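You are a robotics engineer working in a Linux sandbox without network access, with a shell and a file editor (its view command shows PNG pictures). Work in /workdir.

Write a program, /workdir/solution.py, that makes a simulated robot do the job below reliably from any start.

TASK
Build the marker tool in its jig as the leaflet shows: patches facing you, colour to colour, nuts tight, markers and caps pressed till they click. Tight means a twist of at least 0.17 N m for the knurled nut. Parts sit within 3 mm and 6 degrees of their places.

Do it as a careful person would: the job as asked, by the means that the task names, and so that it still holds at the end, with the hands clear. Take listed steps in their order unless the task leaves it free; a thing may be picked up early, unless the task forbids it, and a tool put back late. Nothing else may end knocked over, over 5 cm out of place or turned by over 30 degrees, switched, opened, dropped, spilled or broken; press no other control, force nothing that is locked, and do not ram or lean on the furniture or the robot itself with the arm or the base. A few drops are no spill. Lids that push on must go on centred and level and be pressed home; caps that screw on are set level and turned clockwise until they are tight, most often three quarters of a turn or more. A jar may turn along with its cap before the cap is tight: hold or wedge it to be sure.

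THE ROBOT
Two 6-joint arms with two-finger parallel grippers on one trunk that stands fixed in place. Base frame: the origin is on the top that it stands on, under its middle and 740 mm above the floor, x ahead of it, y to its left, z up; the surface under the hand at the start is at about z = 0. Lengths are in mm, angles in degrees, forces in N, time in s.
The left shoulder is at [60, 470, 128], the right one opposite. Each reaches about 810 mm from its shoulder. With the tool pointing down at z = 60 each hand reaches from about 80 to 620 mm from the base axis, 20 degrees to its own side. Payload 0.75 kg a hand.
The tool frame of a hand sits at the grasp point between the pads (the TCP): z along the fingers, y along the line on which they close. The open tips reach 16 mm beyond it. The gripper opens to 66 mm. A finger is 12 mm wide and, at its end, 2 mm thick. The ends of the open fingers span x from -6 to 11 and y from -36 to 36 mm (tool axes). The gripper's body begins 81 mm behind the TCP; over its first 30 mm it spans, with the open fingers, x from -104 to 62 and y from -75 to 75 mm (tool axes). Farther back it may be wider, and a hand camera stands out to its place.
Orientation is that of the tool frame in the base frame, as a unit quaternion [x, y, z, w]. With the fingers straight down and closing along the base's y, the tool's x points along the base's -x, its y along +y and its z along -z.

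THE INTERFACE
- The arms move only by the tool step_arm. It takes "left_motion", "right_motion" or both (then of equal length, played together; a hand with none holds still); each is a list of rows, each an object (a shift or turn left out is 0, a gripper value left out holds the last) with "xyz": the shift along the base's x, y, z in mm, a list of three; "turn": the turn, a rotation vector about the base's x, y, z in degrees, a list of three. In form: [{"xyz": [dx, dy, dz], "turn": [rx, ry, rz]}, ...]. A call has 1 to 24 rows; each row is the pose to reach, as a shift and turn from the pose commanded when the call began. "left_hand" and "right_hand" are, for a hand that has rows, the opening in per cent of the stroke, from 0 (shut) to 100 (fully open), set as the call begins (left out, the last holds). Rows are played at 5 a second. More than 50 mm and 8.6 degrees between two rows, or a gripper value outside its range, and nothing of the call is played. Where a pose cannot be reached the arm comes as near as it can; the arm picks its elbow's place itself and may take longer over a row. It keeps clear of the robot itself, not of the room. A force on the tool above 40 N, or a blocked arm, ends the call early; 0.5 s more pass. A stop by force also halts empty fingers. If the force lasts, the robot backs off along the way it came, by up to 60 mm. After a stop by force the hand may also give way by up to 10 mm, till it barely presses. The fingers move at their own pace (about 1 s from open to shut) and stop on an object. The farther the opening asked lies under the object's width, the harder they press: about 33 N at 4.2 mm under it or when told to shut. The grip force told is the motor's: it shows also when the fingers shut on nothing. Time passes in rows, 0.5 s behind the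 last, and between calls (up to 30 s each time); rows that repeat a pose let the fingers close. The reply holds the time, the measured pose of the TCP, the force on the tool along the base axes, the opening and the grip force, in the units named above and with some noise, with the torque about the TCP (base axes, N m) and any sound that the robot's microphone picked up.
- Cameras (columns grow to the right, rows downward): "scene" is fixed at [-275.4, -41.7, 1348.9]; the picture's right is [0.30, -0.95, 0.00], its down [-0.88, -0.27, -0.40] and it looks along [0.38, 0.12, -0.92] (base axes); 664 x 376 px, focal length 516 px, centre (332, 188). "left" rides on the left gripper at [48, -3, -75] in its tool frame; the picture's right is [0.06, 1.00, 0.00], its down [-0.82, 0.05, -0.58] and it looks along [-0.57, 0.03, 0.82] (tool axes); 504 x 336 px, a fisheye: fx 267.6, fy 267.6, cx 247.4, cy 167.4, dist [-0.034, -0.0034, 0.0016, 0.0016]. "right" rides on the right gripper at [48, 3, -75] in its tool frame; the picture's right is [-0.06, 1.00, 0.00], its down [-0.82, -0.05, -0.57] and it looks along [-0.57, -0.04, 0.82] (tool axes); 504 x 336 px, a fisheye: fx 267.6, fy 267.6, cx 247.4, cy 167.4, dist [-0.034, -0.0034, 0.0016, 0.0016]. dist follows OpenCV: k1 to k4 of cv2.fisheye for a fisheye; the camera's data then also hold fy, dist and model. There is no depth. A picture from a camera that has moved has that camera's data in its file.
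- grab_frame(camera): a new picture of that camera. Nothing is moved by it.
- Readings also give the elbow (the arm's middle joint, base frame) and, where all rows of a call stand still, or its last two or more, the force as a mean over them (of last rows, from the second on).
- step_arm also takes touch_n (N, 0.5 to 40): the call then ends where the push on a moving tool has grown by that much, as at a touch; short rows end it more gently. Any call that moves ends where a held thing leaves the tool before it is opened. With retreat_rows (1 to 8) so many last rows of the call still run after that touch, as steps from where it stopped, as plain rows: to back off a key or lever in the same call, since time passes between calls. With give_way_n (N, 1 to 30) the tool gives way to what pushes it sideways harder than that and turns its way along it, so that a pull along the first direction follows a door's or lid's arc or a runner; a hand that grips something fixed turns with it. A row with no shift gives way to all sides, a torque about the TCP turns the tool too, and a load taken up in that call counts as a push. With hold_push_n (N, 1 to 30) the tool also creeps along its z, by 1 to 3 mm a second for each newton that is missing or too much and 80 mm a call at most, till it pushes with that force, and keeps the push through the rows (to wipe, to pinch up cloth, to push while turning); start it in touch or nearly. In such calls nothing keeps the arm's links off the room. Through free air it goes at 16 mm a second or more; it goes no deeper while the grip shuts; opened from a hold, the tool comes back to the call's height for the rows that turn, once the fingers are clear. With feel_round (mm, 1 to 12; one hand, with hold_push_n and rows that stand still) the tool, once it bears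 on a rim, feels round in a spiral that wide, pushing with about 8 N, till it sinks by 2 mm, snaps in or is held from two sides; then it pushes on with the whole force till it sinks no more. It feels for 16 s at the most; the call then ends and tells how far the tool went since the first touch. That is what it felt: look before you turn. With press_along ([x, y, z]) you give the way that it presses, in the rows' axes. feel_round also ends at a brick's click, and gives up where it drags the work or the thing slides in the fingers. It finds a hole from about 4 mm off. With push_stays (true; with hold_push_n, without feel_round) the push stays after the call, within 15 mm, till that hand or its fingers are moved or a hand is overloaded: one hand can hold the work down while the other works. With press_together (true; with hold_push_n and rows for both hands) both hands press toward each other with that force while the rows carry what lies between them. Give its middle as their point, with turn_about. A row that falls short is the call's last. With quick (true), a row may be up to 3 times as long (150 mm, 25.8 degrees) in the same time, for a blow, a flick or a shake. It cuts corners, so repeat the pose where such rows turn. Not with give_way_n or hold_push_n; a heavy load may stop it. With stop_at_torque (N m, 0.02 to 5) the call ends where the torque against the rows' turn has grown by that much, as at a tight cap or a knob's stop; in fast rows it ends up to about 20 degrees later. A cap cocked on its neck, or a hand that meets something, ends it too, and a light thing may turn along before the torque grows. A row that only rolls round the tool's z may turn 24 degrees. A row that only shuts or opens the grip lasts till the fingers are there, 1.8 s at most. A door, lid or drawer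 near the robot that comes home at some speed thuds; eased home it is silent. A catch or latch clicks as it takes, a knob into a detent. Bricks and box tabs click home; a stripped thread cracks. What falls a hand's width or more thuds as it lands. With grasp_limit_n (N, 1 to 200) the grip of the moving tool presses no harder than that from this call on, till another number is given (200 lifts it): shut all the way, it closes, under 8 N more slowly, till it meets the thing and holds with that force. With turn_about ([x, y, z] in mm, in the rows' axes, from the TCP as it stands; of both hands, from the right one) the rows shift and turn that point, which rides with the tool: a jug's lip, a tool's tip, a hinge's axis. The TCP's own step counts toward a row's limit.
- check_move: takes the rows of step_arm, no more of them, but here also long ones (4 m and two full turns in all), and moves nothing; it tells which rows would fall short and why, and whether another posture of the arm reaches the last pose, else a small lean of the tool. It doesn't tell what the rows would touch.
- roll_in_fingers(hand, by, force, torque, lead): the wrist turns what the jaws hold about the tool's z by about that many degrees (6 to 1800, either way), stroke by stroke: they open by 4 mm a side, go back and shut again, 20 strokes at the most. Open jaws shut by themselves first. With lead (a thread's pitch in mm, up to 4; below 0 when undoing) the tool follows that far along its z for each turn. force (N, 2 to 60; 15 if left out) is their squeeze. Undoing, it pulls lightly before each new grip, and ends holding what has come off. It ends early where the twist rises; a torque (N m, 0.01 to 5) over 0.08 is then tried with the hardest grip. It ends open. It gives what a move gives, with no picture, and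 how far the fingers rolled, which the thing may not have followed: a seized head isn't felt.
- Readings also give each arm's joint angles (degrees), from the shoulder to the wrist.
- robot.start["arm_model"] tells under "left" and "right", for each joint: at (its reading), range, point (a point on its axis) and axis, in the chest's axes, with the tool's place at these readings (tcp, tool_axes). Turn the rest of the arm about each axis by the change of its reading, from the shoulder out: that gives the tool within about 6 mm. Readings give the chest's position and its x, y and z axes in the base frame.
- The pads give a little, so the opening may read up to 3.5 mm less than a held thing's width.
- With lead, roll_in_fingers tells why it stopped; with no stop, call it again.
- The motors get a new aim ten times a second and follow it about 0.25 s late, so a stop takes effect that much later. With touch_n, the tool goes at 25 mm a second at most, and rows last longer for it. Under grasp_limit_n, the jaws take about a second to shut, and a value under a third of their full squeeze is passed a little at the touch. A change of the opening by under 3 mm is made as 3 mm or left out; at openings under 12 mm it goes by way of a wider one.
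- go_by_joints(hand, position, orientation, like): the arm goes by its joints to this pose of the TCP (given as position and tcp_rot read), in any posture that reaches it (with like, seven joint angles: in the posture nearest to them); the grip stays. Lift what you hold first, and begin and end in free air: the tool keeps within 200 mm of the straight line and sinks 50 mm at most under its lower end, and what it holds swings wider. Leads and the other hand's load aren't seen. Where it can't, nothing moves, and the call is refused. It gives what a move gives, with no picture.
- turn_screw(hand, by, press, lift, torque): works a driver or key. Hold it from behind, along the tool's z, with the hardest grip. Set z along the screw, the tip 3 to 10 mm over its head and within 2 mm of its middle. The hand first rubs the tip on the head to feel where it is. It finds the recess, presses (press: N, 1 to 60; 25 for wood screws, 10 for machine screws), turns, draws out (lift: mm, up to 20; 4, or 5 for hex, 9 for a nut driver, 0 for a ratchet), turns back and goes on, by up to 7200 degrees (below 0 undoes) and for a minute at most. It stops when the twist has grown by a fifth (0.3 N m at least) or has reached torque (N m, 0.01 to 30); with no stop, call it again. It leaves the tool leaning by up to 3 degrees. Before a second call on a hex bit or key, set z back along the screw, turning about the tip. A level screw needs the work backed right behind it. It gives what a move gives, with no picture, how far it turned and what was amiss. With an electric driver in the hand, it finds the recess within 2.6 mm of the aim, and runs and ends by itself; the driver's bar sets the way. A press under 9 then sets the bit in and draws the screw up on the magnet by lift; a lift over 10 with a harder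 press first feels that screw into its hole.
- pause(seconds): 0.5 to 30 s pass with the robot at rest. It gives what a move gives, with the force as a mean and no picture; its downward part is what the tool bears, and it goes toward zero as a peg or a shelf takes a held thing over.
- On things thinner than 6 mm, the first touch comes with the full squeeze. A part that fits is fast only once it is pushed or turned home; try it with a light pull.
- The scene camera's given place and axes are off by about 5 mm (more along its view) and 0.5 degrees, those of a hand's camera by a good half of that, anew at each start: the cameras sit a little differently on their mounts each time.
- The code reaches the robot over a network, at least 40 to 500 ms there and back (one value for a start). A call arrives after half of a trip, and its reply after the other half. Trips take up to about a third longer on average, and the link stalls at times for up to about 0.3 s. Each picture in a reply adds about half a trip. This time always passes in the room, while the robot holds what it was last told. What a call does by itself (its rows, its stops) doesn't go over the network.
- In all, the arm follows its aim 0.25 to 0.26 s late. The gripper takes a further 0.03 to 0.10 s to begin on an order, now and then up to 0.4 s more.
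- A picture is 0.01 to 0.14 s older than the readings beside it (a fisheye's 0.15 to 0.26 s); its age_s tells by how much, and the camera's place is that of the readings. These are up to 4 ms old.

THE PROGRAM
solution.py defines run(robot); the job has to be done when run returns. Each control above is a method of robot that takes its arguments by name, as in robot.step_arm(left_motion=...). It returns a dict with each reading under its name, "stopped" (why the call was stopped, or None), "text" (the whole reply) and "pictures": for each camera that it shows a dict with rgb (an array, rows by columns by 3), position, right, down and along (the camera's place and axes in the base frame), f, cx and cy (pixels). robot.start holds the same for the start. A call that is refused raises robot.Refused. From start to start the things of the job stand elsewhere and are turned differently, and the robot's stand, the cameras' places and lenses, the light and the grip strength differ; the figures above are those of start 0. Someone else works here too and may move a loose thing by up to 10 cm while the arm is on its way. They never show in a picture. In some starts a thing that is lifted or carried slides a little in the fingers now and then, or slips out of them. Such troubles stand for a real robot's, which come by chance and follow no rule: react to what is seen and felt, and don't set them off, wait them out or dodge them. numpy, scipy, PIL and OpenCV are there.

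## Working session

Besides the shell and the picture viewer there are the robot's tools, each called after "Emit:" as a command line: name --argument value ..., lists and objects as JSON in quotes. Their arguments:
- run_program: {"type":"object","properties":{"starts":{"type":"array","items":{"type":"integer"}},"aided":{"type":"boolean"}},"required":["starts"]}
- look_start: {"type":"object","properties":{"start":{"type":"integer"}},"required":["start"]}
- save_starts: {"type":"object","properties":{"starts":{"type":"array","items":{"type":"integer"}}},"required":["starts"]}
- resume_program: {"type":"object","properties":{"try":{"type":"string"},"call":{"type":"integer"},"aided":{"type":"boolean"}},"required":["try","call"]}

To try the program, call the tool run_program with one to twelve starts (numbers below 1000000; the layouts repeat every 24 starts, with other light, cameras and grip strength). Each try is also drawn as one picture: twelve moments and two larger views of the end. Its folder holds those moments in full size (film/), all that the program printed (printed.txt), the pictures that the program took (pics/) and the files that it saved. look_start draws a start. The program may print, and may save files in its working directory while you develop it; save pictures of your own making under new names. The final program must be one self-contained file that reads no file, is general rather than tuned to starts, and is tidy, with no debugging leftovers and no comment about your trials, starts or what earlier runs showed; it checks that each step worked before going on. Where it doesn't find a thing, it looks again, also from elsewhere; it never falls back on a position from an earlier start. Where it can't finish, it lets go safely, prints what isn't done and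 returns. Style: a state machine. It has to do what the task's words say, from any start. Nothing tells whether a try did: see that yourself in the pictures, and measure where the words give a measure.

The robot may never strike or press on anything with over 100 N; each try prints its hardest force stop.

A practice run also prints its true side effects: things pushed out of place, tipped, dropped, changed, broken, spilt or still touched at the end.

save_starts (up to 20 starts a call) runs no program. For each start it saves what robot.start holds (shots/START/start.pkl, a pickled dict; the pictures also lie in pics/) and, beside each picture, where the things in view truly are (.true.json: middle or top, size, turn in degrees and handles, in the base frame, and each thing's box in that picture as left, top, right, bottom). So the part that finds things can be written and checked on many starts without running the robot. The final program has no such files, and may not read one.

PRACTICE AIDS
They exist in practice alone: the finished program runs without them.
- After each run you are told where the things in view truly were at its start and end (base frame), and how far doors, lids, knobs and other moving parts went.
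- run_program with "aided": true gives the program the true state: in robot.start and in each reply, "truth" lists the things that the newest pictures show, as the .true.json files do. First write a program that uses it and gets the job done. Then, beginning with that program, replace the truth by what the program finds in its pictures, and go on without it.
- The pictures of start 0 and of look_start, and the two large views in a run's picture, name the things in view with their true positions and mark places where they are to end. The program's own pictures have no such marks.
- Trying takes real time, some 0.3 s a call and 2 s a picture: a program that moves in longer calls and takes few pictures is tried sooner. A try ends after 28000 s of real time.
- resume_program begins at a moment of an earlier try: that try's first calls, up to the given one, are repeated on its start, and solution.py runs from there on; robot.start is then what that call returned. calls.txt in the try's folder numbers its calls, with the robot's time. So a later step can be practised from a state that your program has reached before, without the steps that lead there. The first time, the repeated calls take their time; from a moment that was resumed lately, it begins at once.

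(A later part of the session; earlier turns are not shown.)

```bash
cd /workdir/src; cat c_view.py d_shapes.py e_fit.py f_parts.py
```

```text
# ------------------------------------------------------------------ pictures

class View:
    """A picture of a hand's fisheye camera, with the camera's true pose."""

    def __init__(self, arm, picture):
        self.arm, self.width, self.rgb = arm, arm.width, picture["rgb"]
        self.f, self.centre = picture["f"], np.array([picture["cx"], picture["cy"]])
        self.dist = np.asarray(picture["dist"], float)
        u, _, vt = np.linalg.svd(np.c_[picture["right"], picture["down"], picture["along"]])
        self.told = pose(picture["position"], u @ vt) @ inverse(arm.mount)
        self.near = arm.q.copy()
        arm.reading_bias.append(place(inverse(arm.read), self.told[:3, 3]))
        self.q = self.T = self.tool = None
        self.cache = {}
        self.locate()

    def locate(self):
        self.q = self.arm.refine(self.near, self.told @ pose(-np.median(self.arm.reading_bias, axis=0)))
        self.set_pose(self.arm.camera(self.q))

    def set_pose(self, T):
        self.T, self.tool = T, T @ inverse(self.arm.true_mount())

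    @property
    def eye(self):
        return self.T[:3, 3]

    def stretch(self, theta):
        t2, k = theta * theta, self.dist
        return 1 + t2 * (k[0] + t2 * (k[1] + t2 * (k[2] + t2 * k[3])))

    def pixels(self, local):
        """Where points given in the camera's axes show."""
        r = np.hypot(local[..., 0], local[..., 1]) + 1e-9
        theta = np.minimum(np.arctan2(r, local[..., 2]), 1.6)
        return self.centre + local[..., :2] * (self.f * theta * self.stretch(theta) / r)[..., None]

    def project(self, points):
        return self.pixels((np.asarray(points, float) - self.eye) @ self.T[:3, :3])

    def local_rays(self, uv):
        xy = (np.asarray(uv, float) - self.centre) / self.f
        r = np.hypot(xy[..., 0], xy[..., 1]) + 1e-12
        theta = r
        for _ in range(5):
            theta = r / self.stretch(theta)
        return np.concatenate([xy * (np.sin(theta) / r)[..., None], np.cos(theta)[..., None]], -1)

    def rays(self, uv):
        return self.local_rays(uv) @ self.T[:3, :3].T

    def on_level(self, uv, z):
        rays = self.rays(uv)
        return self.eye + rays * ((z - self.eye[2]) / np.minimum(rays[..., 2], -1e-3))[..., None]

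    def lens_mask(self):
        v, u = np.indices(self.rgb.shape[:2])
        return np.hypot(u - self.centre[0], v - self.centre[1]) < 1.03 * self.f


def sample(image, uv, interpolation=cv2.INTER_LINEAR):
    """An image's values at any array of pixel places; zero outside it."""
    flat = np.asarray(uv, np.float32).reshape(-1, 2)
    count = len(flat)
    flat = np.concatenate([flat, np.zeros((1024 - count % 1024, 2), np.float32)]).reshape(-1, 1024, 2)
    values = cv2.remap(image, flat, None, interpolation)
    return values.reshape((-1,) + image.shape[2:])[:count].reshape(np.shape(uv)[:-1] + image.shape[2:])


# --------------------------------------------------------------- calibration

FIX_SPREAD = np.array([1.0, 0.6, 0.8, 2, 2, 2.5, 3, 3, 3, 0.3, 0.3, 0.1, 4, 4, 3])
VIEW_SPREAD = np.array([0.35, 0.35, 0.35, 0.08, 0.08, 0.08])


def find_features(views):
    """Each view's SIFT features, leaving out the fingers, which are dark in all views."""
    sift, found = cv2.SIFT_create(nfeatures=1100, contrastThreshold=0.01), []
    for view in views:
        same = np.array([v.rgb.max(2) for v in views if v.arm is view.arm])
        light = np.percentile(same, 80, axis=0)
        mask = cv2.erode((light > 0.5 * np.percentile(light, 80)).astype(np.uint8), np.ones((9, 9)))
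        keys, marks = sift.detectAndCompute(cv2.cvtColor(view.rgb, cv2.COLOR_RGB2GRAY), mask)
        found.append((np.array([k.pt for k in keys]) - 0.25, np.sqrt(marks / marks.sum(1, keepdims=True))))
    return found


def match_pair(a, b, features_a, features_b, slack):
    """Pairs of features that look alike and whose rays meet, within slack radians, over the bench."""
    rays_a, rays_b, base = a.rays(features_a[0]), b.rays(features_b[0]), b.eye - a.eye
    alike = features_a[1] @ features_b[1].T
    if slack < 0.02:
        alike = np.where(np.abs(unit(np.cross(base, rays_a)) @ rays_b.T) < 2 * slack, alike, 0.0)
    i, j = np.arange(len(alike)), alike.argmax(1)
    second, best = np.sqrt(np.maximum(2 - 2 * np.partition(alike, -2, axis=1)[:, -2:], 0)).T
    keep = (best < 0.8 * second) & (best < 0.45) & (alike.argmax(0)[j] == i)
    i, j = i[keep], j[keep]
    normal = np.cross(rays_a[i], rays_b[j])
    sine = np.linalg.norm(normal, axis=1) + 1e-9
    far_a, far_b = ((np.cross(base, r) * normal).sum(1) / sine ** 2 for r in (rays_b[j], rays_a[i]))
    height = a.eye[2] + far_a * rays_a[i, 2]
    keep = ((np.minimum(far_a, far_b) > 100) & (far_a < 900) & (np.abs(height - 120) < 160 + 600 * slack)
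            & (np.abs(normal @ base) / sine < slack * np.maximum(far_a, far_b)))
    return i[keep], j[keep]


def link_tracks(views, features, slack):
    """Rows of (view, track, u, v) for the features that several views share."""
    parent = {}

    def root(key):
        while parent.setdefault(key, key) != key:
            key = parent[key]
        return key

    for m, n in itertools.combinations(range(len(views)), 2):
        for i, j in zip(*match_pair(views[m], views[n], features[m], features[n], slack)):
            parent[root((m, i))] = root((n, j))
    tracks = {}
    for key in list(parent):
        tracks.setdefault(root(key), []).append(key)
    tracks = [t for t in tracks.values() if len(t) > 2 and len({m for m, _ in t}) == len(t)]
    return np.array([(m, k, *features[m][0][i]) for k, t in enumerate(tracks) for m, i in t])


def adjust_bundle(arms, views, seen, scales):
    """Fits the arms' corrections to the tracks. Returns the well seen points."""
    which, track, uv = seen[:, 0].astype(int), seen[:, 1].astype(int), seen[:, 2:]
    count, points_count, lens = len(views), track.max() + 1, views[0]
    size = 15 * len(arms) + 6 * count
    spread = np.r_[np.tile(FIX_SPREAD, len(arms)), np.tile(VIEW_SPREAD, count)]
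    own, points = np.zeros((count, 6)), None
    for scale in scales:
        poses = np.array([twisted(v.arm.camera(v.q), t) for v, t in zip(views, own)])
        R, eye = poses[which, :3, :3], poses[which, :3, 3]
        if points is None:
            rays = np.einsum("nij,nj->ni", R, lens.local_rays(uv))
            across = np.eye(3) - rays[:, :, None] * rays[:, None]
            A, b = np.zeros((points_count, 3, 3)) + 1e-6 * np.eye(3), np.zeros((points_count, 3))
            np.add.at(A, track, across)
            np.add.at(b, track, np.einsum("nij,nj->ni", across, eye))
            points = np.linalg.solve(A, b[..., None])[..., 0]
        reach = points[track] - eye
        local = np.einsum("nji,nj->ni", R, reach)
        error = lens.pixels(local) - uv
        by_point = np.stack([(lens.pixels(local + 1e-3 * R[:, k]) - uv - error) * 1e3 for k in range(3)], -1)
        by_view = np.concatenate([-by_point, np.radians(np.cross(by_point, reach[:, None]))], -1)
        weight = 4 / scale ** 2 / (1 + (error ** 2).sum(1) / scale ** 2) ** 2
        weigh = lambda A, B: weight[:, None, None] * (A.transpose(0, 2, 1) @ B)
        U, V = np.zeros((count, 6, 6)), np.zeros((points_count, 3, 3)) + 1e-5 * np.eye(3)
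        W = np.zeros((count, points_count, 6, 3))
        pull_view, pull_point = np.zeros((count, 6, 1)), np.zeros((points_count, 3, 1))
        np.add.at(U, which, weigh(by_view, by_view))
        np.add.at(V, track, weigh(by_point, by_point))
        np.add.at(pull_view, which, weigh(by_view, error[..., None]))
        np.add.at(pull_point, track, weigh(by_point, error[..., None]))
        W[which, track] = weigh(by_view, by_point)
        V = np.linalg.inv(V)
        Y = (W @ V).transpose(0, 2, 1, 3).reshape(6 * count, -1)
        W = W.transpose(0, 2, 1, 3).reshape(6 * count, -1)
        S, chain = -Y @ W.T, np.c_[np.zeros((6 * count, size - 6 * count)), np.eye(6 * count)]
        for n, view in enumerate(views):
            rows, first = slice(6 * n, 6 * n + 6), 15 * arms.index(view.arm)
            S[rows, rows] += U[n]
            chain[rows, first:first + 15] = view.arm.camera_jacobian(view.q)
        now = np.concatenate([arm.fix for arm in arms] + [own.ravel()])
        step = -np.linalg.solve(chain.T @ S @ chain + np.diag(spread ** -2.0),
                                chain.T @ (pull_view.ravel() - Y @ pull_point.ravel()) + now / spread ** 2)
        points -= (V @ (pull_point + (W.T @ (chain @ step)).reshape(-1, 3, 1)))[..., 0]
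        for n, arm in enumerate(arms):
            arm.fix += step[15 * n:15 * n + 15]
        own += step[15 * len(arms):].reshape(-1, 6)
    for view, twist in zip(views, own):
        view.set_pose(twisted(view.arm.camera(view.q), twist))
    good = np.hypot(*error.T) < 1.2
    print(len(seen), good.sum(), np.bincount(which[good], minlength=count), np.sqrt((own ** 2).mean(0)).round(2))  # DEV
    return points[np.bincount(track[good], minlength=points_count) > 2]


def calibrate(arms, views):
    """Finds both arms' corrections from views of the bench. Returns points of the scene."""
    for view in views:
        view.locate()
    features = find_features(views)
    adjust_bundle(arms, views, link_tracks(views, features, 0.1), [24] * 2 + [12] * 2 + [6] * 3 + [3] * 3 + [1.5] * 3)
    return adjust_bundle(arms, views, link_tracks(views, features, 0.008), [3] * 2 + [1.5] * 3 + [1.0] * 3)


# -------------------------------------------------------------------- shapes

EDGE_STEP = 1.0


def stroke(a, b):
    """Points and directions along a straight edge."""
    a, b = np.array(a, float), np.array(b, float)
    count = max(1, round(norm(b - a) / EDGE_STEP))
    return np.c_[a + (b - a) * ((np.arange(count) + 0.5) / count)[:, None], np.tile(unit(b - a), (count, 1))]


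def ring(z, r, x=0.0, y=0.0):
    a = np.linspace(0, 2 * np.pi, max(12, round(2 * np.pi * r / EDGE_STEP)), endpoint=False)
    return np.c_[x + r * np.cos(a), y + r * np.sin(a), z + 0 * a, -np.sin(a), np.cos(a), 0 * a]


def outline(*corners):
    return np.vstack([stroke(a, b) for a, b in zip(corners, corners[1:] + corners[:1])])


def box_edges(x0, x1, y0, y1, z0, z1):
    corners = [(x0, y0), (x1, y0), (x1, y1), (x0, y1)]
    return np.vstack([outline(*[(x, y, z) for x, y in corners]) for z in (z0, z1)]
                     + [stroke((x, y, z0), (x, y, z1)) for x, y in corners])


class Shape:
    """Boxes (x0, x1, y0, y1, z0, z1), cylinders (x, y, z0, z1, r) and further edges marked on them.

    A smooth shape shows no edges but the marked ones; a clear one hides nothing.
    """

    def __init__(self, boxes=(), rounds=(), marks=(), smooth=False, clear=False):
        self.boxes = np.array(boxes, float).reshape(-1, 3, 2)
        self.rounds = np.array(rounds, float).reshape(-1, 5)
        self.clear = clear
        edges = [box_edges(*b) for b in boxes] + [ring(z, r, x, y) for x, y, z0, z1, r in rounds for z in (z0, z1)]
        edges = np.vstack(edges)
        side = unit(np.cross(edges[:, 3:], np.where(np.abs(edges[:, 5:]) > 0.5, EX, EZ)))
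        up = np.cross(edges[:, 3:], side)
        inside = sum(self.distance(edges[:, :3] + 0.2 * (a * side + b * up)) < 0 for a in (-1, 1) for b in (-1, 1))
        self.edges = np.vstack([edges[(inside % 2 == 1) & (not smooth)]] + list(marks))
        self.middle = (edges[:, :3].min(0) + edges[:, :3].max(0)) / 2
        self.radius = np.linalg.norm(edges[:, :3] - self.middle, axis=1).max()
        self.hull = edges[inside < 4][::5, :3]
        self.rims = edges[::3, :3]

    def distance(self, points):
        """Signed distance of points from the solid."""
        p, parts = points[..., None, :], []
        if len(self.boxes):
            out = np.maximum(self.boxes[..., 0] - p, p - self.boxes[..., 1])
            parts.append(np.sqrt((np.maximum(out, 0) ** 2).sum(-1)) + np.minimum(out.max(-1), 0))
        if len(self.rounds):
            x, y, z0, z1, r = self.rounds.T
            a, b = np.hypot(p[..., 0] - x, p[..., 1] - y) - r, np.maximum(z0 - p[..., 2], p[..., 2] - z1)
            parts.append(np.hypot(np.maximum(a, 0), np.maximum(b, 0)) + np.minimum(np.maximum(a, b), 0))
        return np.concatenate(parts, -1).min(-1)

    def hides(self, eye, points, margin=-0.3):
        """Whether the solid, grown by a margin, stands between an eye and each point."""
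        hidden = np.zeros(len(points), bool)
        if self.clear:
            return hidden
        d = (points - eye + 1e-7)[:, None]
        if len(self.boxes):
            a, b = (self.boxes[..., 0] - margin - eye) / d, (self.boxes[..., 1] + margin - eye) / d
            first, last = np.minimum(a, b).max(-1), np.maximum(a, b).min(-1)
            hidden |= ((first < last) & (first < 1) & (last > 0)).any(1)
        if len(self.rounds):
            x, y, z0, z1, r = self.rounds.T
            ex, ey, dx, dy, dz = eye[0] - x, eye[1] - y, d[..., 0], d[..., 1], d[..., 2]
            dd = dx * dx + dy * dy
            mid = -(ex * dx + ey * dy) / dd
            half = np.sqrt(np.maximum(mid * mid - (ex * ex + ey * ey - (r + margin) ** 2) / dd, 0))
            a, b = (z0 - margin - eye[2]) / dz, (z1 + margin - eye[2]) / dz
            first, last = np.maximum(mid - half, np.minimum(a, b)), np.minimum(mid + half, np.maximum(a, b))
            hidden |= ((first < last) & (first < 1) & (last > 0)).any(1)
        return hidden

    def seen_edges(self, eye, stride=1):
        """The edges and the outlines of the cylinders that an eye can see."""
        edges = [self.edges]
        for x, y, z0, z1, r in self.rounds:
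            far, toward = math.hypot(eye[0] - x, eye[1] - y), math.atan2(eye[1] - y, eye[0] - x)
            for a in (toward + math.acos(r / far), toward - math.acos(r / far)) if far > 1.5 * r else ():
                edges.append(stroke(*[(x + r * math.cos(a), y + r * math.sin(a), z) for z in (z0, z1)]))
        edges = np.vstack(edges)[::stride]
        return edges[~self.hides(eye, edges[:, :3])]


def turned_shape(*steps, **looks):
    """A part turned about its z axis, from steps (z0, z1, r)."""
    return Shape(rounds=[(0, 0, *step) for step in steps], **looks)


class Thing:
    def __init__(self, kind, shape, T=None, colour=None):
        self.kind, self.shape, self.T, self.colour = kind, shape, T, colour

    def __str__(self):
        return f"{self.colour} {self.kind}" if self.colour else self.kind

    @property
    def middle(self):
        return place(self.T, self.shape.middle)

    @property
    def axis(self):
        return self.T[:3, 2]

    def distance(self, points):
        return self.shape.distance(place(inverse(self.T), points))

    def hides(self, eye, points, margin=1.0):
        back = inverse(self.T)
        return self.shape.hides(place(back, eye), place(back, points), margin)


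# The hand, in the tool's axes. A finger's sections: z, x from, x to, inner face, outer face.
FINGER = np.array([[16, -2.5, 9, 0, 2], [-30, -20, 21, 1.5, 22], [-55, -30, 30, 3, 24], [-80, -22, 22, 3, 24]])
HAND_BALLS = np.array([(x, y, -94, 19) for x in (-18, 12) for y in range(-60, 61, 20)]
                      + [(50, 0, -79, 14), (-86, 0, -108, 29), (-66, 0, -110, 29), (0, 0, -125, 34),
                         (0, -22, -160, 40), (0, 22, -160, 40), (0, 0, -200, 48)], float)


def finger_points(width, heights, across=(0, 0.5, 1)):
    """Points on both fingers' faces."""
    x0, x1, inner, outer = (np.interp(-np.asarray(heights), -FINGER[:, 0], FINGER[:, k]) for k in (1, 2, 3, 4))
    return np.array([np.vstack([np.c_[x0 + t * (x1 - x0), side * (width / 2 + face), heights]
                                for t in across for face in (inner, outer)]) for side in (-1, 1)])


# ------------------------------------------------------------- fitting edges

def open_mask(view):
    """The pixels that show neither the fingers nor the lens's rim."""
    if "open" not in view.cache:
        mask = view.lens_mask().astype(np.uint8)
        back = inverse(view.arm.true_mount())
        for finger in finger_points(view.width, np.linspace(16, -68, 20), (0, 0.5, 1)):
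            uv = view.pixels(place(back, finger))
            for a in range(19):
                cv2.fillConvexPoly(mask, cv2.convexHull(np.vstack([uv[a::20], uv[a + 1::20]]).astype(np.int32)), 0)
        view.cache["open"] = cv2.erode(mask, np.ones((7, 7)), borderType=cv2.BORDER_CONSTANT, borderValue=0)
    return view.cache["open"]


def in_sight(view, points, others=(), margin=1.0):
    """Where points show in a view, and which of them nothing hides."""
    uv = view.project(points)
    seen = sample(open_mask(view), uv, cv2.INTER_NEAREST) > 0
    for other in others:
        if seen.any() and lies_between(other, view.eye, points[seen]):
            seen[seen] = ~other.hides(view.eye, points[seen], margin)
    return uv, seen


def lies_between(thing, eye, points):
    reach, to = points - eye, thing.middle - eye
    along = np.clip(reach @ to / (reach ** 2).sum(1), 0, 1)
    return ((reach * along[:, None] - to) ** 2).sum(1).min() < (thing.shape.radius + 3) ** 2


def edge_map(view):
    """How strong an edge each pixel has, in units of the grain, as a vector of twice its direction."""
    if "edges" not in view.cache:
        rgb = view.rgb.astype(np.float32)
        grey = rgb.mean(2, keepdims=True)
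        image = cv2.GaussianBlur(grey + 1.6 * (rgb - grey), (0, 0), 0.7)
        gx, gy = cv2.Scharr(image, -1, 1, 0), cv2.Scharr(image, -1, 0, 1)
        field = np.dstack([(gx * gx - gy * gy).sum(2), 2 * (gx * gy).sum(2)])
        grain = np.percentile(np.hypot(field[..., 0], field[..., 1])[open_mask(view) > 0], 35)
        view.cache["edges"] = field / np.float32(grain)
    return view.cache["edges"]


def steady_view(views):
    """The last of some views of one hand, with only the edges that stay in place in them all: those of what it holds."""
    fields = np.array([edge_map(view) for view in views])
    sizes = np.hypot(fields[..., 0], fields[..., 1])[..., None] + 1
    steady = copy.copy(views[-1])
    steady.cache = {"edges": (np.exp(np.log(sizes).mean(0)) * (fields / sizes).mean(0)).astype(np.float32)}
    return steady


def edge_samples(view, shape, T, others=(), spacing=2.5):
    """A shape's visible edge points: where they are, where they show, and the normals there."""
    eye = place(inverse(T), view.eye)
    edges = shape.seen_edges(eye, max(1, int(spacing * norm(eye - shape.middle) / view.f / EDGE_STEP)))
    points = place(T, edges[:, :3])
    uv, seen = in_sight(view, points, others)
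    points, uv = points[seen], uv[seen]
    along = view.project(points + 0.1 * edges[seen, 3:] @ T[:3, :3].T) - uv
    long = np.hypot(*along.T) > 0.03 * view.f / norm(eye - shape.middle)
    return points[long], uv[long], unit(along[long, ::-1] * (1, -1))


def across(field, uv, normals):
    """The strength of the edges at uv that lie across the normals."""
    values = sample(field, uv)
    nx, ny = normals[..., 0], normals[..., 1]
    return values[..., 0] * (nx * nx - ny * ny) + values[..., 1] * 2 * nx * ny


def nearest_edges(view, uv, normals, reach):
    """For each sample, the distance along its normal to the likeliest edge, and how clear that is."""
    steps = np.arange(-math.ceil(2 * reach) - 2, math.ceil(2 * reach) + 3.0)
    places = uv[:, None] + steps[:, None] * normals[:, None]
    along = normals[:, None, ::-1] * (1.0, -1.0)
    strength = np.maximum(sum(across(edge_map(view), places + k * along, normals[:, None]) for k in (-1, 0, 1)) / 3, 0)
    strength = np.sqrt(strength) * sample(open_mask(view), places, cv2.INTER_NEAREST)
    before, here, after = strength[:, :-2], strength[:, 1:-1], strength[:, 2:]
    peak = (here >= before) & (here > after)
    offset = steps[1:-1] + np.clip(0.5 * (after - before) / np.maximum(2 * here - before - after, 1e-6), -0.5, 0.5)
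    clear = peak * here ** 2 / (here ** 2 + 10) * (0.5 + 0.5 * here / (here.max(1, keepdims=True) + 1e-6))
    best = (np.arange(len(uv)), (clear * np.exp(-0.5 * (offset / reach) ** 2)).argmax(1))
    return offset[best], clear[best]


def fit_edges(shape, T, views, spread, others=(), reaches=(4, 3, 2, 1.5, 1, 1), axes=None, about=None):
    """Moves a shape from T until its edges lie on those of the views.

    spread is how far T may be off: shift and turn about the given axes.
    Returns the pose, and the share of its edges that were found.
    """
    axes = np.kron(np.eye(2), np.eye(3) if axes is None else axes)
    about = place(T, shape.middle if about is None else about)
    first, moved, share = T, np.zeros(6), 0.0
    for reach in reaches:
        A, b = np.diag(np.asarray(spread, float) ** -2), -moved / np.square(spread)
        found = count = 0
        for view in views:
            points, uv, normals = edge_samples(view, shape, T, others)
            if len(points) < 4:
                continue
            offset, clear = nearest_edges(view, uv, normals, reach)
            shift = np.stack([((view.project(points + 0.01 * e) - uv) * normals).sum(1) * 100 for e in np.eye(3)], 1)
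            J = np.c_[shift, np.radians(np.cross(points - about - axes[:3, :3] @ moved[:3], shift))] @ axes
            weight = clear / (1 + (offset / reach) ** 2) ** 2
            weight *= 2 / reach / (1 + weight.sum() / 150)
            A += J.T @ (J * weight[:, None])
            b += J.T @ (weight * offset)
            found, count = found + (clear * np.exp(-0.5 * (offset / 0.9) ** 2)).sum(), count + len(points)
        moved += np.linalg.solve(A, b)
        T, share = twisted(first, axes @ moved, about), found / (count + 10)
    return T, share


# --------------------------------------------------------------------- parts

COLOURS = ("orange", "purple", "teal")
ROUND = ("spring", "plunger", "nut", "marker", "cap")
BORES, STUDS = (-30.0, 0.0, 30.0), (-66.0, 66.0)
HOUSING_TOP, PLATE_TOP, SEAT = 80.0, 90.0, 10.0


def jig_solids():
    boxes = [(-109.5, 109.5, -44, 44, 0, 10)]
    for side in (-1, 1):
        span = lambda a, b: sorted((side * a, side * b))
        boxes += [(*span(56, 85), -23.8, 23.8, 10, 74.7), (*span(78.3, 85), -23.8, 23.8, 74.7, 84.5),
                  (*span(56, 78.3), -23.8, -17.4, 74.7, 84.5), (*span(56, 78.3), 17.4, 23.8, 74.7, 84.5)]
    return boxes, [], [ring(10, 4.7, x, y) for x in (-98, 98) for y in (-33, 33)]


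def housing_solids(z):
    return ([(-78, 78, -17, 17, z + 64.7, z + 80), (-46.5, 46.5, -17, 17, z + 8.3, z + 64.7)],
            [(0, 0, z, z + 3, 30)] + [(x, 0, z + 80, z + 98, 2.3) for x in STUDS],
            [mark + z * np.eye(6)[2] for x in BORES for mark in (ring(80, 11.25, x), patch(x))])


def spring_wire():
    turns = np.linspace(0, 7.5, 240)
    z = np.interp(turns, (0, 0.9, 6.6, 7.5), (0.7, 1.9, 28.1, 29.3))
    return np.c_[9.5 * np.cos(2 * np.pi * turns), 9.5 * np.sin(2 * np.pi * turns), z]


def patch(x):
    return outline(*[(x + dx, -17, z) for dx, z in ((-11.4, 51.3), (11.4, 51.3), (11.4, 75.7), (-11.4, 75.7))])


SHAPES = {
    "jig": Shape(*jig_solids()),
    "loaded jig": Shape(*(a + b for a, b in zip(jig_solids(), housing_solids(SEAT)))),
    "marker rack": Shape([(-85, 85, -85, 25, 0, 8.5), (-75, 75, -16, 16, 8.5, 40.5)],
                         [(x, -62, 8.5, 23.5, 4.9) for x in (-52, 0, 52)]),
    "plate rack": Shape([(-90, 90, -90.5, 28.6, 0, 8), (-49, -42, -23, 23, 8, 16), (42, 49, -23, 23, 8, 16)],
                        [(x, -62.6, 8, 20.3, 6.4) for x in (-55, 0, 55)]),
    "housing": Shape(*housing_solids(0)),
    "plate": Shape([(-78, 78, -17, 17, 0, 10)], (),
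                   [ring(10, 10.2, x) for x in BORES] + [ring(10, 3.5, x) for x in STUDS]),
    "spring": turned_shape((0, 30, 10.2), clear=True),
    "plunger": turned_shape((2, 34.5, 10.95), (34.5, 50, 9), marks=[ring(50, 6.1)]),
    "nut": turned_shape((5.8, 14.05, 11.8), (14.05, 16, 11), (0, 5.8, 7), smooth=True, marks=[
        ring(*circle) for circle in ((0, 3.15), (0, 7), (5.8, 11.8), (14.05, 11.8), (16, 11), (16, 3.15))]),
    "marker": turned_shape((0, 20, 5), (20, 82.3, 5.7), (82.3, 84.6, 6.85), (84.6, 100, 5.2), (100, 105.6, 4.6),
                           (105.6, 114.7, 3), (114.7, 119, 1.7), (119, 122, 1.1), smooth=True, marks=[
        ring(*circle) for circle in ((0, 5), (84.6, 6.85), (84.6, 5.2), (105.6, 4.3), (114.7, 1.8))]),
    "cap": turned_shape((0, 47, 7.4), (47, 49.1, 6.6), marks=[ring(0, 7.35), ring(0, 5.9), ring(49.1, 6.6)], smooth=True),
}
```

```bash
cd /workdir/src; cat g_room.py; sed -n 1,290p h_find.py
```

```text
# ------------------------------------------------------------- keeping clear

FINGER_STATIONS = np.array([16, 10, 4, -3, -11, -20, -30, -42, -55, -72])
STRAYS = 43.0
FOOT_ZONE, POLE_ZONE = turned_shape((0, 86, 115)), turned_shape((0, 46, 53), (46, 900, 35))


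def body_balls(arm, q, width):
    """Balls (x, y, z, radius) that cover an arm with its hand. The fingers are points and come first."""
    T, points, axes = arm.chain(q + arm.fix[:6])
    fingers = finger_points(width, FINGER_STATIONS).reshape(-1, 3)
    hand = np.vstack([np.c_[fingers, np.zeros(len(fingers))], HAND_BALLS])
    hand[:, :3] = place(T, hand[:, :3])
    shoulder, elbow, wrist = points[1:4]
    corner = shoulder + turn(-axes[1] * 11.31) @ (elbow - shoulder) * 0.98
    links = [(*(elbow + t * (wrist - elbow)), 36) for t in np.linspace(0.1, 0.9, 6)]
    links += [(*(p + side * 33 * axes[1]), 24) for p in (corner, elbow) for side in (-1, 1)]
    return np.vstack([hand, links]) + np.r_[arm.fix[12:], 0]


def guard_gap(arm, q, width):
    """How far the hand is from the zones round its arm's foot and the pole, which the robot guards by its readings."""
    gap, at = math.inf, arm.nominal(q)[:3, 3]
    for zone, middle, size in ((FOOT_ZONE, arm.shoulder * (1, 1, 0), 300), (POLE_ZONE, np.zeros(3), 230)):
        if norm((at - middle)[:2]) < size:
            balls = body_balls(arm, q - arm.fix[:6], width)
            gap = min(gap, (zone.distance(balls[:, :3] - arm.fix[12:] - middle) - balls[:, 3]).min())
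    return gap


def fixed_things():
    """The robot's pole and the arms' feet."""
    foot = turned_shape((0, 22, 112), (22, 150, 66))
    return [Thing("pole", turned_shape((0, 44, 52), (44, 900, 39)), pose()),
            Thing("foot", foot, pose((60, 470, 0))), Thing("foot", foot, pose((60, -470, 0)))]


class Room:
    """What the hands have to keep clear of."""

    def __init__(self):
        self.things = fixed_things()
        self.wall = 595.0
        self.cramped = False  # whether grasps may be planned without a margin
        self.shunned = []  # poses of the tool at which work has failed

    def standing(self, *skip):
        return [t for t in self.things if t.T is not None and t not in skip]

    def gaps(self, balls, skip=()):
        """Each ball's distance from the nearest thing, up to 40 mm."""
        centres, radii = balls[:, :3], balls[:, 3]
        gaps = np.minimum(self.wall - centres[:, 1] - radii, 40.0)
        things = self.standing(*skip)
        middles, sizes = np.array([t.middle for t in things]), np.array([t.shape.radius for t in things])
        near = np.linalg.norm(centres - middles[:, None], axis=2) < sizes[:, None] + radii + 40
        for thing, which in zip(things, near):
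            if which.any():
                gaps[which] = np.minimum(gaps[which], thing.distance(centres[which]) - radii[which])
        return gaps

    def margins(self, arm, q, width):
        """How far an arm and its load are from all things, from the guarded zones, and from the layer where strays may be."""
        balls = body_balls(arm, q, width)
        if arm.load is not None:
            hull = place(arm.tool(q) @ arm.hold, arm.load.shape.hull)
            balls = np.vstack([balls, np.c_[hull, np.zeros(len(hull))]])
        strays = max([STRAYS] + [t.shape.rims[:, 2].max() + 13 for t in self.things if t.T is None])
        return np.array([self.gaps(balls, [arm.load]).min(), guard_gap(arm, q, width), (balls[:, 2] - balls[:, 3]).min() - strays])

    def clearance(self, arm, q, width):
        return self.margins(arm, q, width).min()

    def leg_is_free(self, arm, a, b, width, needs):
        """Whether the joints can go straight from a to b. needs gives the margins wanted at a point."""
        ends = arm.tool(a)[:3, 3], arm.tool(b)[:3, 3]
        count = math.ceil(max(norm(ends[0] - ends[1]) / 18, np.abs(b - a).max() / 5, 1))
        for i in sorted(range(1, count + 1), key=lambda i: -(i & -i)):
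            q = a + (b - a) * i / count
            if np.any(self.margins(arm, q, width) < needs(q)):
                return False
        return True

    def way(self, arm, goal, width, thorough=True):
        """Joint readings that lead to the goal through free air, or None."""
        ends = [(arm.tool(q)[:3, 3], self.margins(arm, q, width)) for q in (arm.q, goal)]
        for most, growth in ((18.0, 0.12), (9.0, 0.04))[:1 + thorough]:
            def needs(q):
                at = arm.tool(q)[:3, 3]
                return np.minimum(most, np.min([room - 2 + growth * norm(at - end) for end, room in ends], axis=0))

            def free(a, b):
                key = a.tobytes() + b.tobytes()
                if key not in known:
                    known[key] = self.leg_is_free(arm, a, b, width, needs)
                return known[key]

            known = {}
            way = plain_way(arm, goal, free)
            if way is not None:
                return way
        return grown_way(arm.q, goal, free) if thorough else None


def detours(arm, q):
    """Joint readings above and beside q."""
    T = arm.tool(q)
    out = unit((T[:3, 3] - arm.shoulder) * (1, 1, 0))
    steps = ((50, 0), (110, 0), (60, 60), (60, -60), (170, 0), (130, 110), (130, -110), (0, 90))
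    found = [arm.solve(shifted(T, up * EZ + away * out), q) for up, away in steps]
    return [new for new in found if new is not None] + [q - (0, lift, 0, 0, 0, 0) for lift in (8, 16) if q[1] > 0]


def plain_way(arm, goal, free):
    """The shortest of the ways over a few likely points whose legs are all free."""
    start = arm.q
    if free(start, goal):
        return [goal]
    firsts = [q for q in detours(arm, start) if free(start, q)]
    lasts = [q for q in detours(arm, goal) if free(q, goal)]
    high = [np.r_[max(q[0], 20), -5, 85, 0, 90, q[5]] for q in (start, goal, (start + goal) / 2)]
    ways = [[q] for q in firsts + lasts + detours(arm, (start + goal) / 2) + high] + [[a, b] for a in firsts for b in lasts]
    ways += [[a, m, b] for a in firsts[:2] for m in high for b in lasts[:2]]
    length = lambda way: np.abs(np.diff([start, *way, goal], axis=0)[:, :5]).sum() + 15 * len(way)
    for way in sorted(ways, key=length):
        if all(free(a, b) for a, b in zip([start] + way, way + [goal])):
            return way + [goal]
    return None


def grown_way(start, goal, free):
    """A way found by growing random trees from both ends till they can be joined, or None."""
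    random, trees = np.random.default_rng(0), ([[start]], [[goal]])
    low = np.maximum(np.minimum(start, goal) - (30, 40, 40, 30, 30, 30), JOINT_RANGE[:, 0] + 5)
    high = np.minimum(np.maximum(start, goal) + (30, 10, 25, 30, 30, 30), JOINT_RANGE[:, 1] - 5)
    nearest = lambda tree, q: min(tree, key=lambda branch: norm(branch[-1] - q))
    for n in range(500):
        aim = random.uniform(low, high)
        branch = nearest(trees[n % 2], aim)
        new = branch[-1] + unit(aim - branch[-1]) * random.uniform(4, 25)
        if new[4] > 12 and free(branch[-1], new):
            trees[n % 2].append(branch + [new])
            other = nearest(trees[1 - n % 2], new)
            if free(new, other[-1]):
                way = (branch + [new] + other[::-1])[::1 - 2 * (n % 2)]
                short = [0]
                while short[-1] < len(way) - 1:
                    at = short[-1]
                    short.append(next((k for k in range(len(way) - 1, at + 1, -1) if free(way[at], way[k])), at + 1))
                return [way[k] for k in short[1:]]
    return None


# ------------------------------------------------------------ finding things

BENCH = (0.0, 620.0, -290.0, 660.0)


class Chart:
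    """A grid over a part of the bench, onto which the views are laid at a chosen height."""

    def __init__(self, views, bounds=BENCH, step=2.0):
        self.views, self.step = views, step
        self.xy = np.stack(np.meshgrid(np.arange(*bounds[:2], step), np.arange(*bounds[2:], step), indexing="ij"), -1)
        self.fields = {}

    def points(self, z):
        return np.dstack([self.xy, z + np.zeros(self.xy.shape[:2])])

    def laid(self, z, others=()):
        """For each view, its pixel under each cell, and how much it counts there."""
        points = self.points(z)
        for view in self.views:
            weight = np.clip((560 - np.linalg.norm(points - view.eye, axis=-1)) / 260, 0, 1)
            uv = np.zeros(self.xy.shape, np.float32)
            uv[weight > 0], seen = in_sight(view, points[weight > 0], others)
            weight[weight > 0] *= seen
            yield view, uv, weight.astype(np.float32)

    def edges(self, z):
        """The edges at a height, as vectors of twice their direction."""
        if z not in self.fields:
            total, count = 0.0, 0.7
            for view, uv, weight in self.laid(z):
                image = np.log(cv2.GaussianBlur(sample(view.rgb, uv).astype(np.float32), (0, 0), 0.7) + 12)
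                gx, gy = (cv2.Sobel(image, -1, *order) / 8 for order in ((0, 1), (1, 0)))
                field = np.dstack([(gx * gx - gy * gy).sum(2), 2 * (gx * gy).sum(2)])
                weight = cv2.erode(weight, np.ones((5, 5)))
                total += field * (weight / (np.hypot(field[..., 0], field[..., 1]) + 0.004))[..., None]
                count += weight
            self.fields[z] = cv2.GaussianBlur(total / count[..., None], (0, 0), 0.8)
        return self.fields[z]

    def peaks(self, score, count, apart):
        """The cells of the best scores that lie some way apart."""
        score, found = score.copy(), []
        for _ in range(count):
            cell = np.unravel_index(score.argmax(), score.shape)
            found.append(cell)
            score[np.linalg.norm(self.xy - self.xy[cell], axis=-1) < apart] = -np.inf
        return found

    def likely_poses(self, shape, base, levels, yaws, count=3):
        """Upright poses at which a shape's level edges best match those of the chart."""
        half, scores = int(shape.radius / self.step + norm(shape.middle[:2]) / self.step) + 2, []
        for yaw in yaws:
            score = 0.0
            for level in levels:
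                edges = shape.edges[(np.abs(shape.edges[:, 2] - level) < 0.1) & (np.abs(shape.edges[:, 5]) < 0.1)]
                at = np.rint(edges[:, :3] @ about(2, yaw).T / self.step).astype(int) + half
                twice = 2 * (np.arctan2(edges[:, 4], edges[:, 3]) + math.radians(yaw + 90))
                for k, part in enumerate((np.cos(twice), np.sin(twice))):
                    kernel = np.zeros((2 * half + 1,) * 2, np.float32)
                    np.add.at(kernel, (at[:, 0], at[:, 1]), part)
                    score += cv2.filter2D(self.edges(base + level)[..., k], -1, kernel, borderType=cv2.BORDER_CONSTANT)
            scores.append(score)
        best = np.argmax(scores, axis=0)
        return [flat_pose(*self.xy[c], base, yaws[best[c]]) for c in self.peaks(np.max(scores, axis=0), count, 25)]


def nearest_views(views, point, count=7, others=()):
    """The closest views that have a point in sight."""
    around = point + np.array([(0, 0, 0), (25, 0, 0), (-25, 0, 0), (0, 25, 0), (0, -25, 0)])
    seeing = [v for v in views if norm(v.eye - point) < 520 and in_sight(v, around, others)[1].sum() > 1]
    return sorted(seeing, key=lambda v: norm(v.eye - point))[:count]


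LEVELS = {"jig": (10, 84.5), "marker rack": (8.5, 40.5), "plate rack": (8,), "housing": (80,), "plate": (10,)}


def find_big(kind, chart, others, bases=(0.0,), yaws=range(0, 360, 4)):
    """The best pose of an upright thing with straight edges, and the share of its edges found."""
    shape, fits = SHAPES[kind], []
    for base in bases:
        for T in chart.likely_poses(shape, base, LEVELS[kind], yaws):
            views = nearest_views(chart.views, place(T, shape.middle))
            for turned in (T, T @ flat_pose(0, 0, 0, 180)) if kind in ("housing", "plate rack") else (T,):
                turned = shifted(turned, place(T, shape.middle) - place(turned, shape.middle))
                fits.append(fit_edges(shape, turned, views, (4, 4, 4, 1, 1, 3), others))
    return max(fits, key=lambda fit: fit[1])


def find_plate(chart, others):
    """The best pose of the plate, which lies on its rack or, if it fell, anywhere and maybe propped up aslant."""
    shape, fits = SHAPES["plate"], [find_big("plate", chart, others, (16.0, 0.0), range(0, 180, 4))]
    for base in (16.0, 8.0, 0.0) if fits[0][1] < 0.6 else ():
        for T, roll in itertools.product(chart.likely_poses(shape, base, LEVELS["plate"], range(0, 180, 4)), (0, 30, -30)):
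            views = nearest_views(chart.views, place(T, shape.middle))
            fits.append(fit_edges(shape, T @ pose(R=about(0, roll)), views, (5, 5, 5, 10, 4, 4), others,
                                  (8, 6, 4, 3, 2, 1.5, 1, 1), T[:3, :3]))
    return max((fit for fit in fits if not is_lying(fit[0])), key=lambda fit: fit[1] + 0.04 * (fit is fits[0]))


# Colours are log(R / G), log(B / G), counted from a neutral grey.
HUES = {"orange": (0.64, -0.77), "purple": (0.44, 0.9), "teal": (-1.0, 0.05)}
MAT_COLOUR = np.array([-0.18, 0.15])


def chroma(view):
    if "chroma" not in view.cache:
        light = np.log(cv2.GaussianBlur(view.rgb.astype(np.float32), (0, 0), 0.8) + 3)
        view.cache["chroma"] = light[..., ::2] - light[..., 1:2]
    return view.cache["chroma"] - view.arm.cast


def balance_colours(arm, views):
    """Takes a camera's colour cast from the mat, which fills most of the bench."""
    points, arm.cast = Chart([], (80, 460, -200, 560), 12).points(0).reshape(-1, 3), np.zeros(2, np.float32)
    seen = [sample(chroma(v), uv[ok]) for v in views if v.arm is arm for uv, ok in [in_sight(v, points)]]
    arm.cast = (np.median(np.vstack(seen), axis=0) - MAT_COLOUR).astype(np.float32)


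def evidence(view, colour):
    """From 0 to 1, how much each pixel looks like a colour or, with none, like a spring's thin wire."""
    if ("evidence", colour) not in view.cache:
        if colour:
            a, b = HUES[colour]
            along, off = chroma(view) @ np.float32((a, b)), np.abs(chroma(view) @ np.float32((-b, a)))
            value = (along - 1.1 * np.maximum(off - 0.08, 0) - 0.22) / 0.2
        else:
            smooth = cv2.GaussianBlur(view.rgb, (0, 0), 0.8).astype(np.float32)
            plain = cv2.GaussianBlur(cv2.medianBlur(view.rgb, 9), (0, 0), 0.8).astype(np.float32)
            fine = cv2.GaussianBlur(np.linalg.norm(smooth - plain, axis=2), (0, 0), 0.8)
            value = np.maximum(fine / np.median(fine[open_mask(view) > 0]) - 1.3, 0) / 4
            value = cv2.morphologyEx(value, cv2.MORPH_CLOSE, cv2.getStructuringElement(cv2.MORPH_ELLIPSE, (5, 5)))
        view.cache["evidence", colour] = np.clip(value, 0, 1 if colour else 9).astype(np.float32)
    return view.cache["evidence", colour]


def own_evidence(view, thing, colour):
    """A mask of the pixels where a known thing itself shows a colour or fine lines."""
    mask = np.zeros(view.rgb.shape[:2], np.uint8)
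    if thing.kind == "housing" or thing.kind in ROUND and colour in (None, thing.colour):
        points = patch(BORES[COLOURS.index(colour)])[:, :3] if colour and thing.kind == "housing" else thing.shape.rims
        hull = cv2.convexHull(view.project(place(thing.T, points)).astype(np.int32))
        cv2.polylines(cv2.fillConvexPoly(mask, hull, 1), [hull], True, 1, 5)
    elif colour is None:
        for u, v in edge_samples(view, thing.shape, thing.T, spacing=2)[1]:
            cv2.circle(mask, (round(u), round(v)), 3, 1, -1)
    return mask > 0


def unexplained(view, colour, others):
    """The pixels where the known things give no evidence of their own."""
    mask = open_mask(view) > 0
    for thing in others:
        if thing.kind in SHAPES and angle_between(thing.middle - view.eye, view.T[:3, 2]) < 85:
            key = "own", thing.kind, thing.T.tobytes(), colour
            if key not in view.cache:
                view.cache[key] = np.nonzero(own_evidence(view, thing, colour))
            mask[view.cache[key]] = False
    return mask.astype(np.float32)


BORE_RINGS = np.array([ring(z, 8)[::3, :3] for z in (0, 30)])


class Blob:
    """The evidence for a small part round one place, against which its outline is tried."""

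    def __init__(self, views, colour, others, point, size):
        self.layers = []
        for view in views:
            far = norm(point - view.eye)
            grid = np.stack(np.meshgrid(np.arange(0, 504, 4), np.arange(0, 336, 4)), -1) + 1.5
            off = np.linalg.norm(grid - view.project(point), axis=-1)
            near = off < 1.3 * size * view.f / far + 6
            seen = near.astype(np.float32)
            seen[near] = in_sight(view, view.eye + view.rays(grid[near]) * (far - 16), others)[1]
            seen = (cv2.resize(seen, view.rgb.shape[1::-1]) > 0.7) * unexplained(view, colour, others)
            value = evidence(view, colour)
            if colour is None:
                core = cv2.resize((off < 11 * view.f / far).astype(np.float32), view.rgb.shape[1::-1]) * seen > 0.5
                value = np.minimum(value / max(np.percentile(value[core], 40), 0.5), 1) if core.any() else value
            both = np.dstack([((2.6 if colour else 2) * value - 1) * seen, seen]) * (far / view.f) ** 2
            self.layers.append((view, np.cumsum(both, axis=1, dtype=np.float32)))

    def score(self, shape, T):
        hollow = self.measure(place(T, BORE_RINGS), True) if shape.clear else (0, 0)
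        return self.measure(place(T, shape.rims))[0] - hollow[0]

    def measure(self, points, through=False):
        """The evidence inside the points' outline (or through two rings), less that against, and the area seen."""
        total = np.zeros(2)
        for view, sums in self.layers:
            uv = view.project(points).astype(np.float32)
            if through:
                area, uv = cv2.intersectConvexConvex(*map(cv2.convexHull, uv))
                if area < 4:
                    continue
            hull = cv2.convexHull(uv)[:, 0]
            hull = np.vstack([hull, hull[:1]])
            run = np.r_[0, np.cumsum(np.hypot(*np.diff(hull, axis=0).T))]
            at = np.linspace(0, run[-1], 161)
            u, v = np.interp(at, run, hull[:, 0]), np.interp(at, run, hull[:, 1])
            total += (v[2::2] - v[:-2:2]) @ sample(sums, np.c_[np.clip(u[1::2] - 0.5, 0, 503), v[1::2]])
        return total

    def climb(self, shape, T, moves, scales=(3, 1.5, 0.7)):
        """Moves a pose by the given twists while its score grows."""
        best = self.score(shape, T)
        for scale in scales:
            for _ in range(5):
                before = best
                for move in np.vstack([moves, -moves]):
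                    new = twisted(T, scale * move, place(T, shape.middle))
                    score = self.score(shape, new)
                    if score > best:
                        T, best = new, score
                if best == before:
                    break
        return T, best

    def contrast(self, shape, T):
        """How much more evidence there is inside the outline than round it, from 0 to about 1."""
        points = place(T, shape.rims)
        middle = place(T, shape.middle)
        inner, outer = self.measure(points), self.measure(points + 9 * unit(points - middle))
        around = (outer[0] - inner[0] - 50) / (outer[1] - inner[1] + 100)
        if shape.clear:
            inner -= self.measure(place(T, BORE_RINGS), True)
        return (min(inner[0] / (inner[1] + 100), 1) - around) / 2


def support(things, xy):
    """The height of what a small part would rest on."""
    points = np.concatenate([xy, np.full(np.shape(xy)[:-1] + (1,), 4.0)], -1)
    height = np.zeros(points.shape[:-1])
    for thing in things:
        if thing.kind in ("jig", "marker rack", "plate rack"):
            height = np.where(thing.distance(points) < 1, thing.shape.boxes[0, 2, 1], height)
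    return height


def is_lying(T):
    return abs(T[2, 2]) < 0.7


def is_upended(T):
    return T[2, 2] <= -0.7


def lying_pose(shape, point, yaw):
    """A round part lying on a point with its z axis along a heading."""
    R = np.c_[-EZ, heading(yaw + 90), heading(yaw)]
    return pose(point + EZ * shape.rounds[:, 4].max() - R @ shape.middle, R)


SLIDES, SPIN = np.eye(6)[:2], np.eye(6)[5:] * 3


def refit(thing, views, others, slack=3.0):
    """A resting part's pose as the views show it, and how sure it is that it is there (above 0.4: it is)."""
    shape, T, lying = thing.shape, thing.T, is_lying(thing.T)
    under = support(others, (thing.middle + np.outer((-1, 0, 1), thing.axis) * (shape.radius + 4))[:, :2])
    level = thing.kind in ROUND and (not lying or np.ptp(under) == 0 and thing.kind != "nut")
    if level and lying:
        T = lying_pose(shape, np.r_[thing.middle[:2], under[1]], azimuth(thing.axis))
    if thing.kind == "nut" and not lying:
        T = shifted(T, max(under[1] - 1 + shape.middle[2] - thing.middle[2], 0) * EZ)
    if thing.kind == "spring":
        blob = Blob(views, None, others, thing.middle, 45)
        T, _ = blob.climb(shape, T, np.vstack([SLIDES, SPIN]) if lying else SLIDES, (2, 1, 0.4))
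        return T, blob.contrast(shape, T)
    tilt, rise = 0.5 if level else 4.0, 0.25 if thing.kind == "nut" else 0.7
    T, share = fit_edges(shape, T, views, (slack, slack, rise, tilt, tilt, slack), others, (6, 4, 3, 2, 1.5, 1, 1))
    if thing.kind == "nut":
        return T, min(share * 1.3, nut_likeness(T, views, others))
    return T, min(share * 1.3, 1.5 * colour_shown(thing, T, views, others) if thing.colour else 1)


def held_part(view, thing, hold, point):
    """A thing's pose in the hand, where it may have slid down or turned about a point, and how sure that is."""
    def fit(slid, spread, reaches):
        T = shifted(view.tool @ hold, -slid * EZ)
        return fit_edges(thing.shape, T, [view], spread, (), reaches, view.tool[:3, :3], point)

    def merit(fit):
        shift = place(fit[0], point) - place(view.tool @ hold, point)
        turn = angle_between(fit[0][:3, 2], (view.tool @ hold)[:3, 2])
        return fit[1] + 0.08 * (fit is fits[0]) - 0.015 * norm(shift[:2]) - 0.04 * max(shift[2], 0) - 0.014 * turn
```

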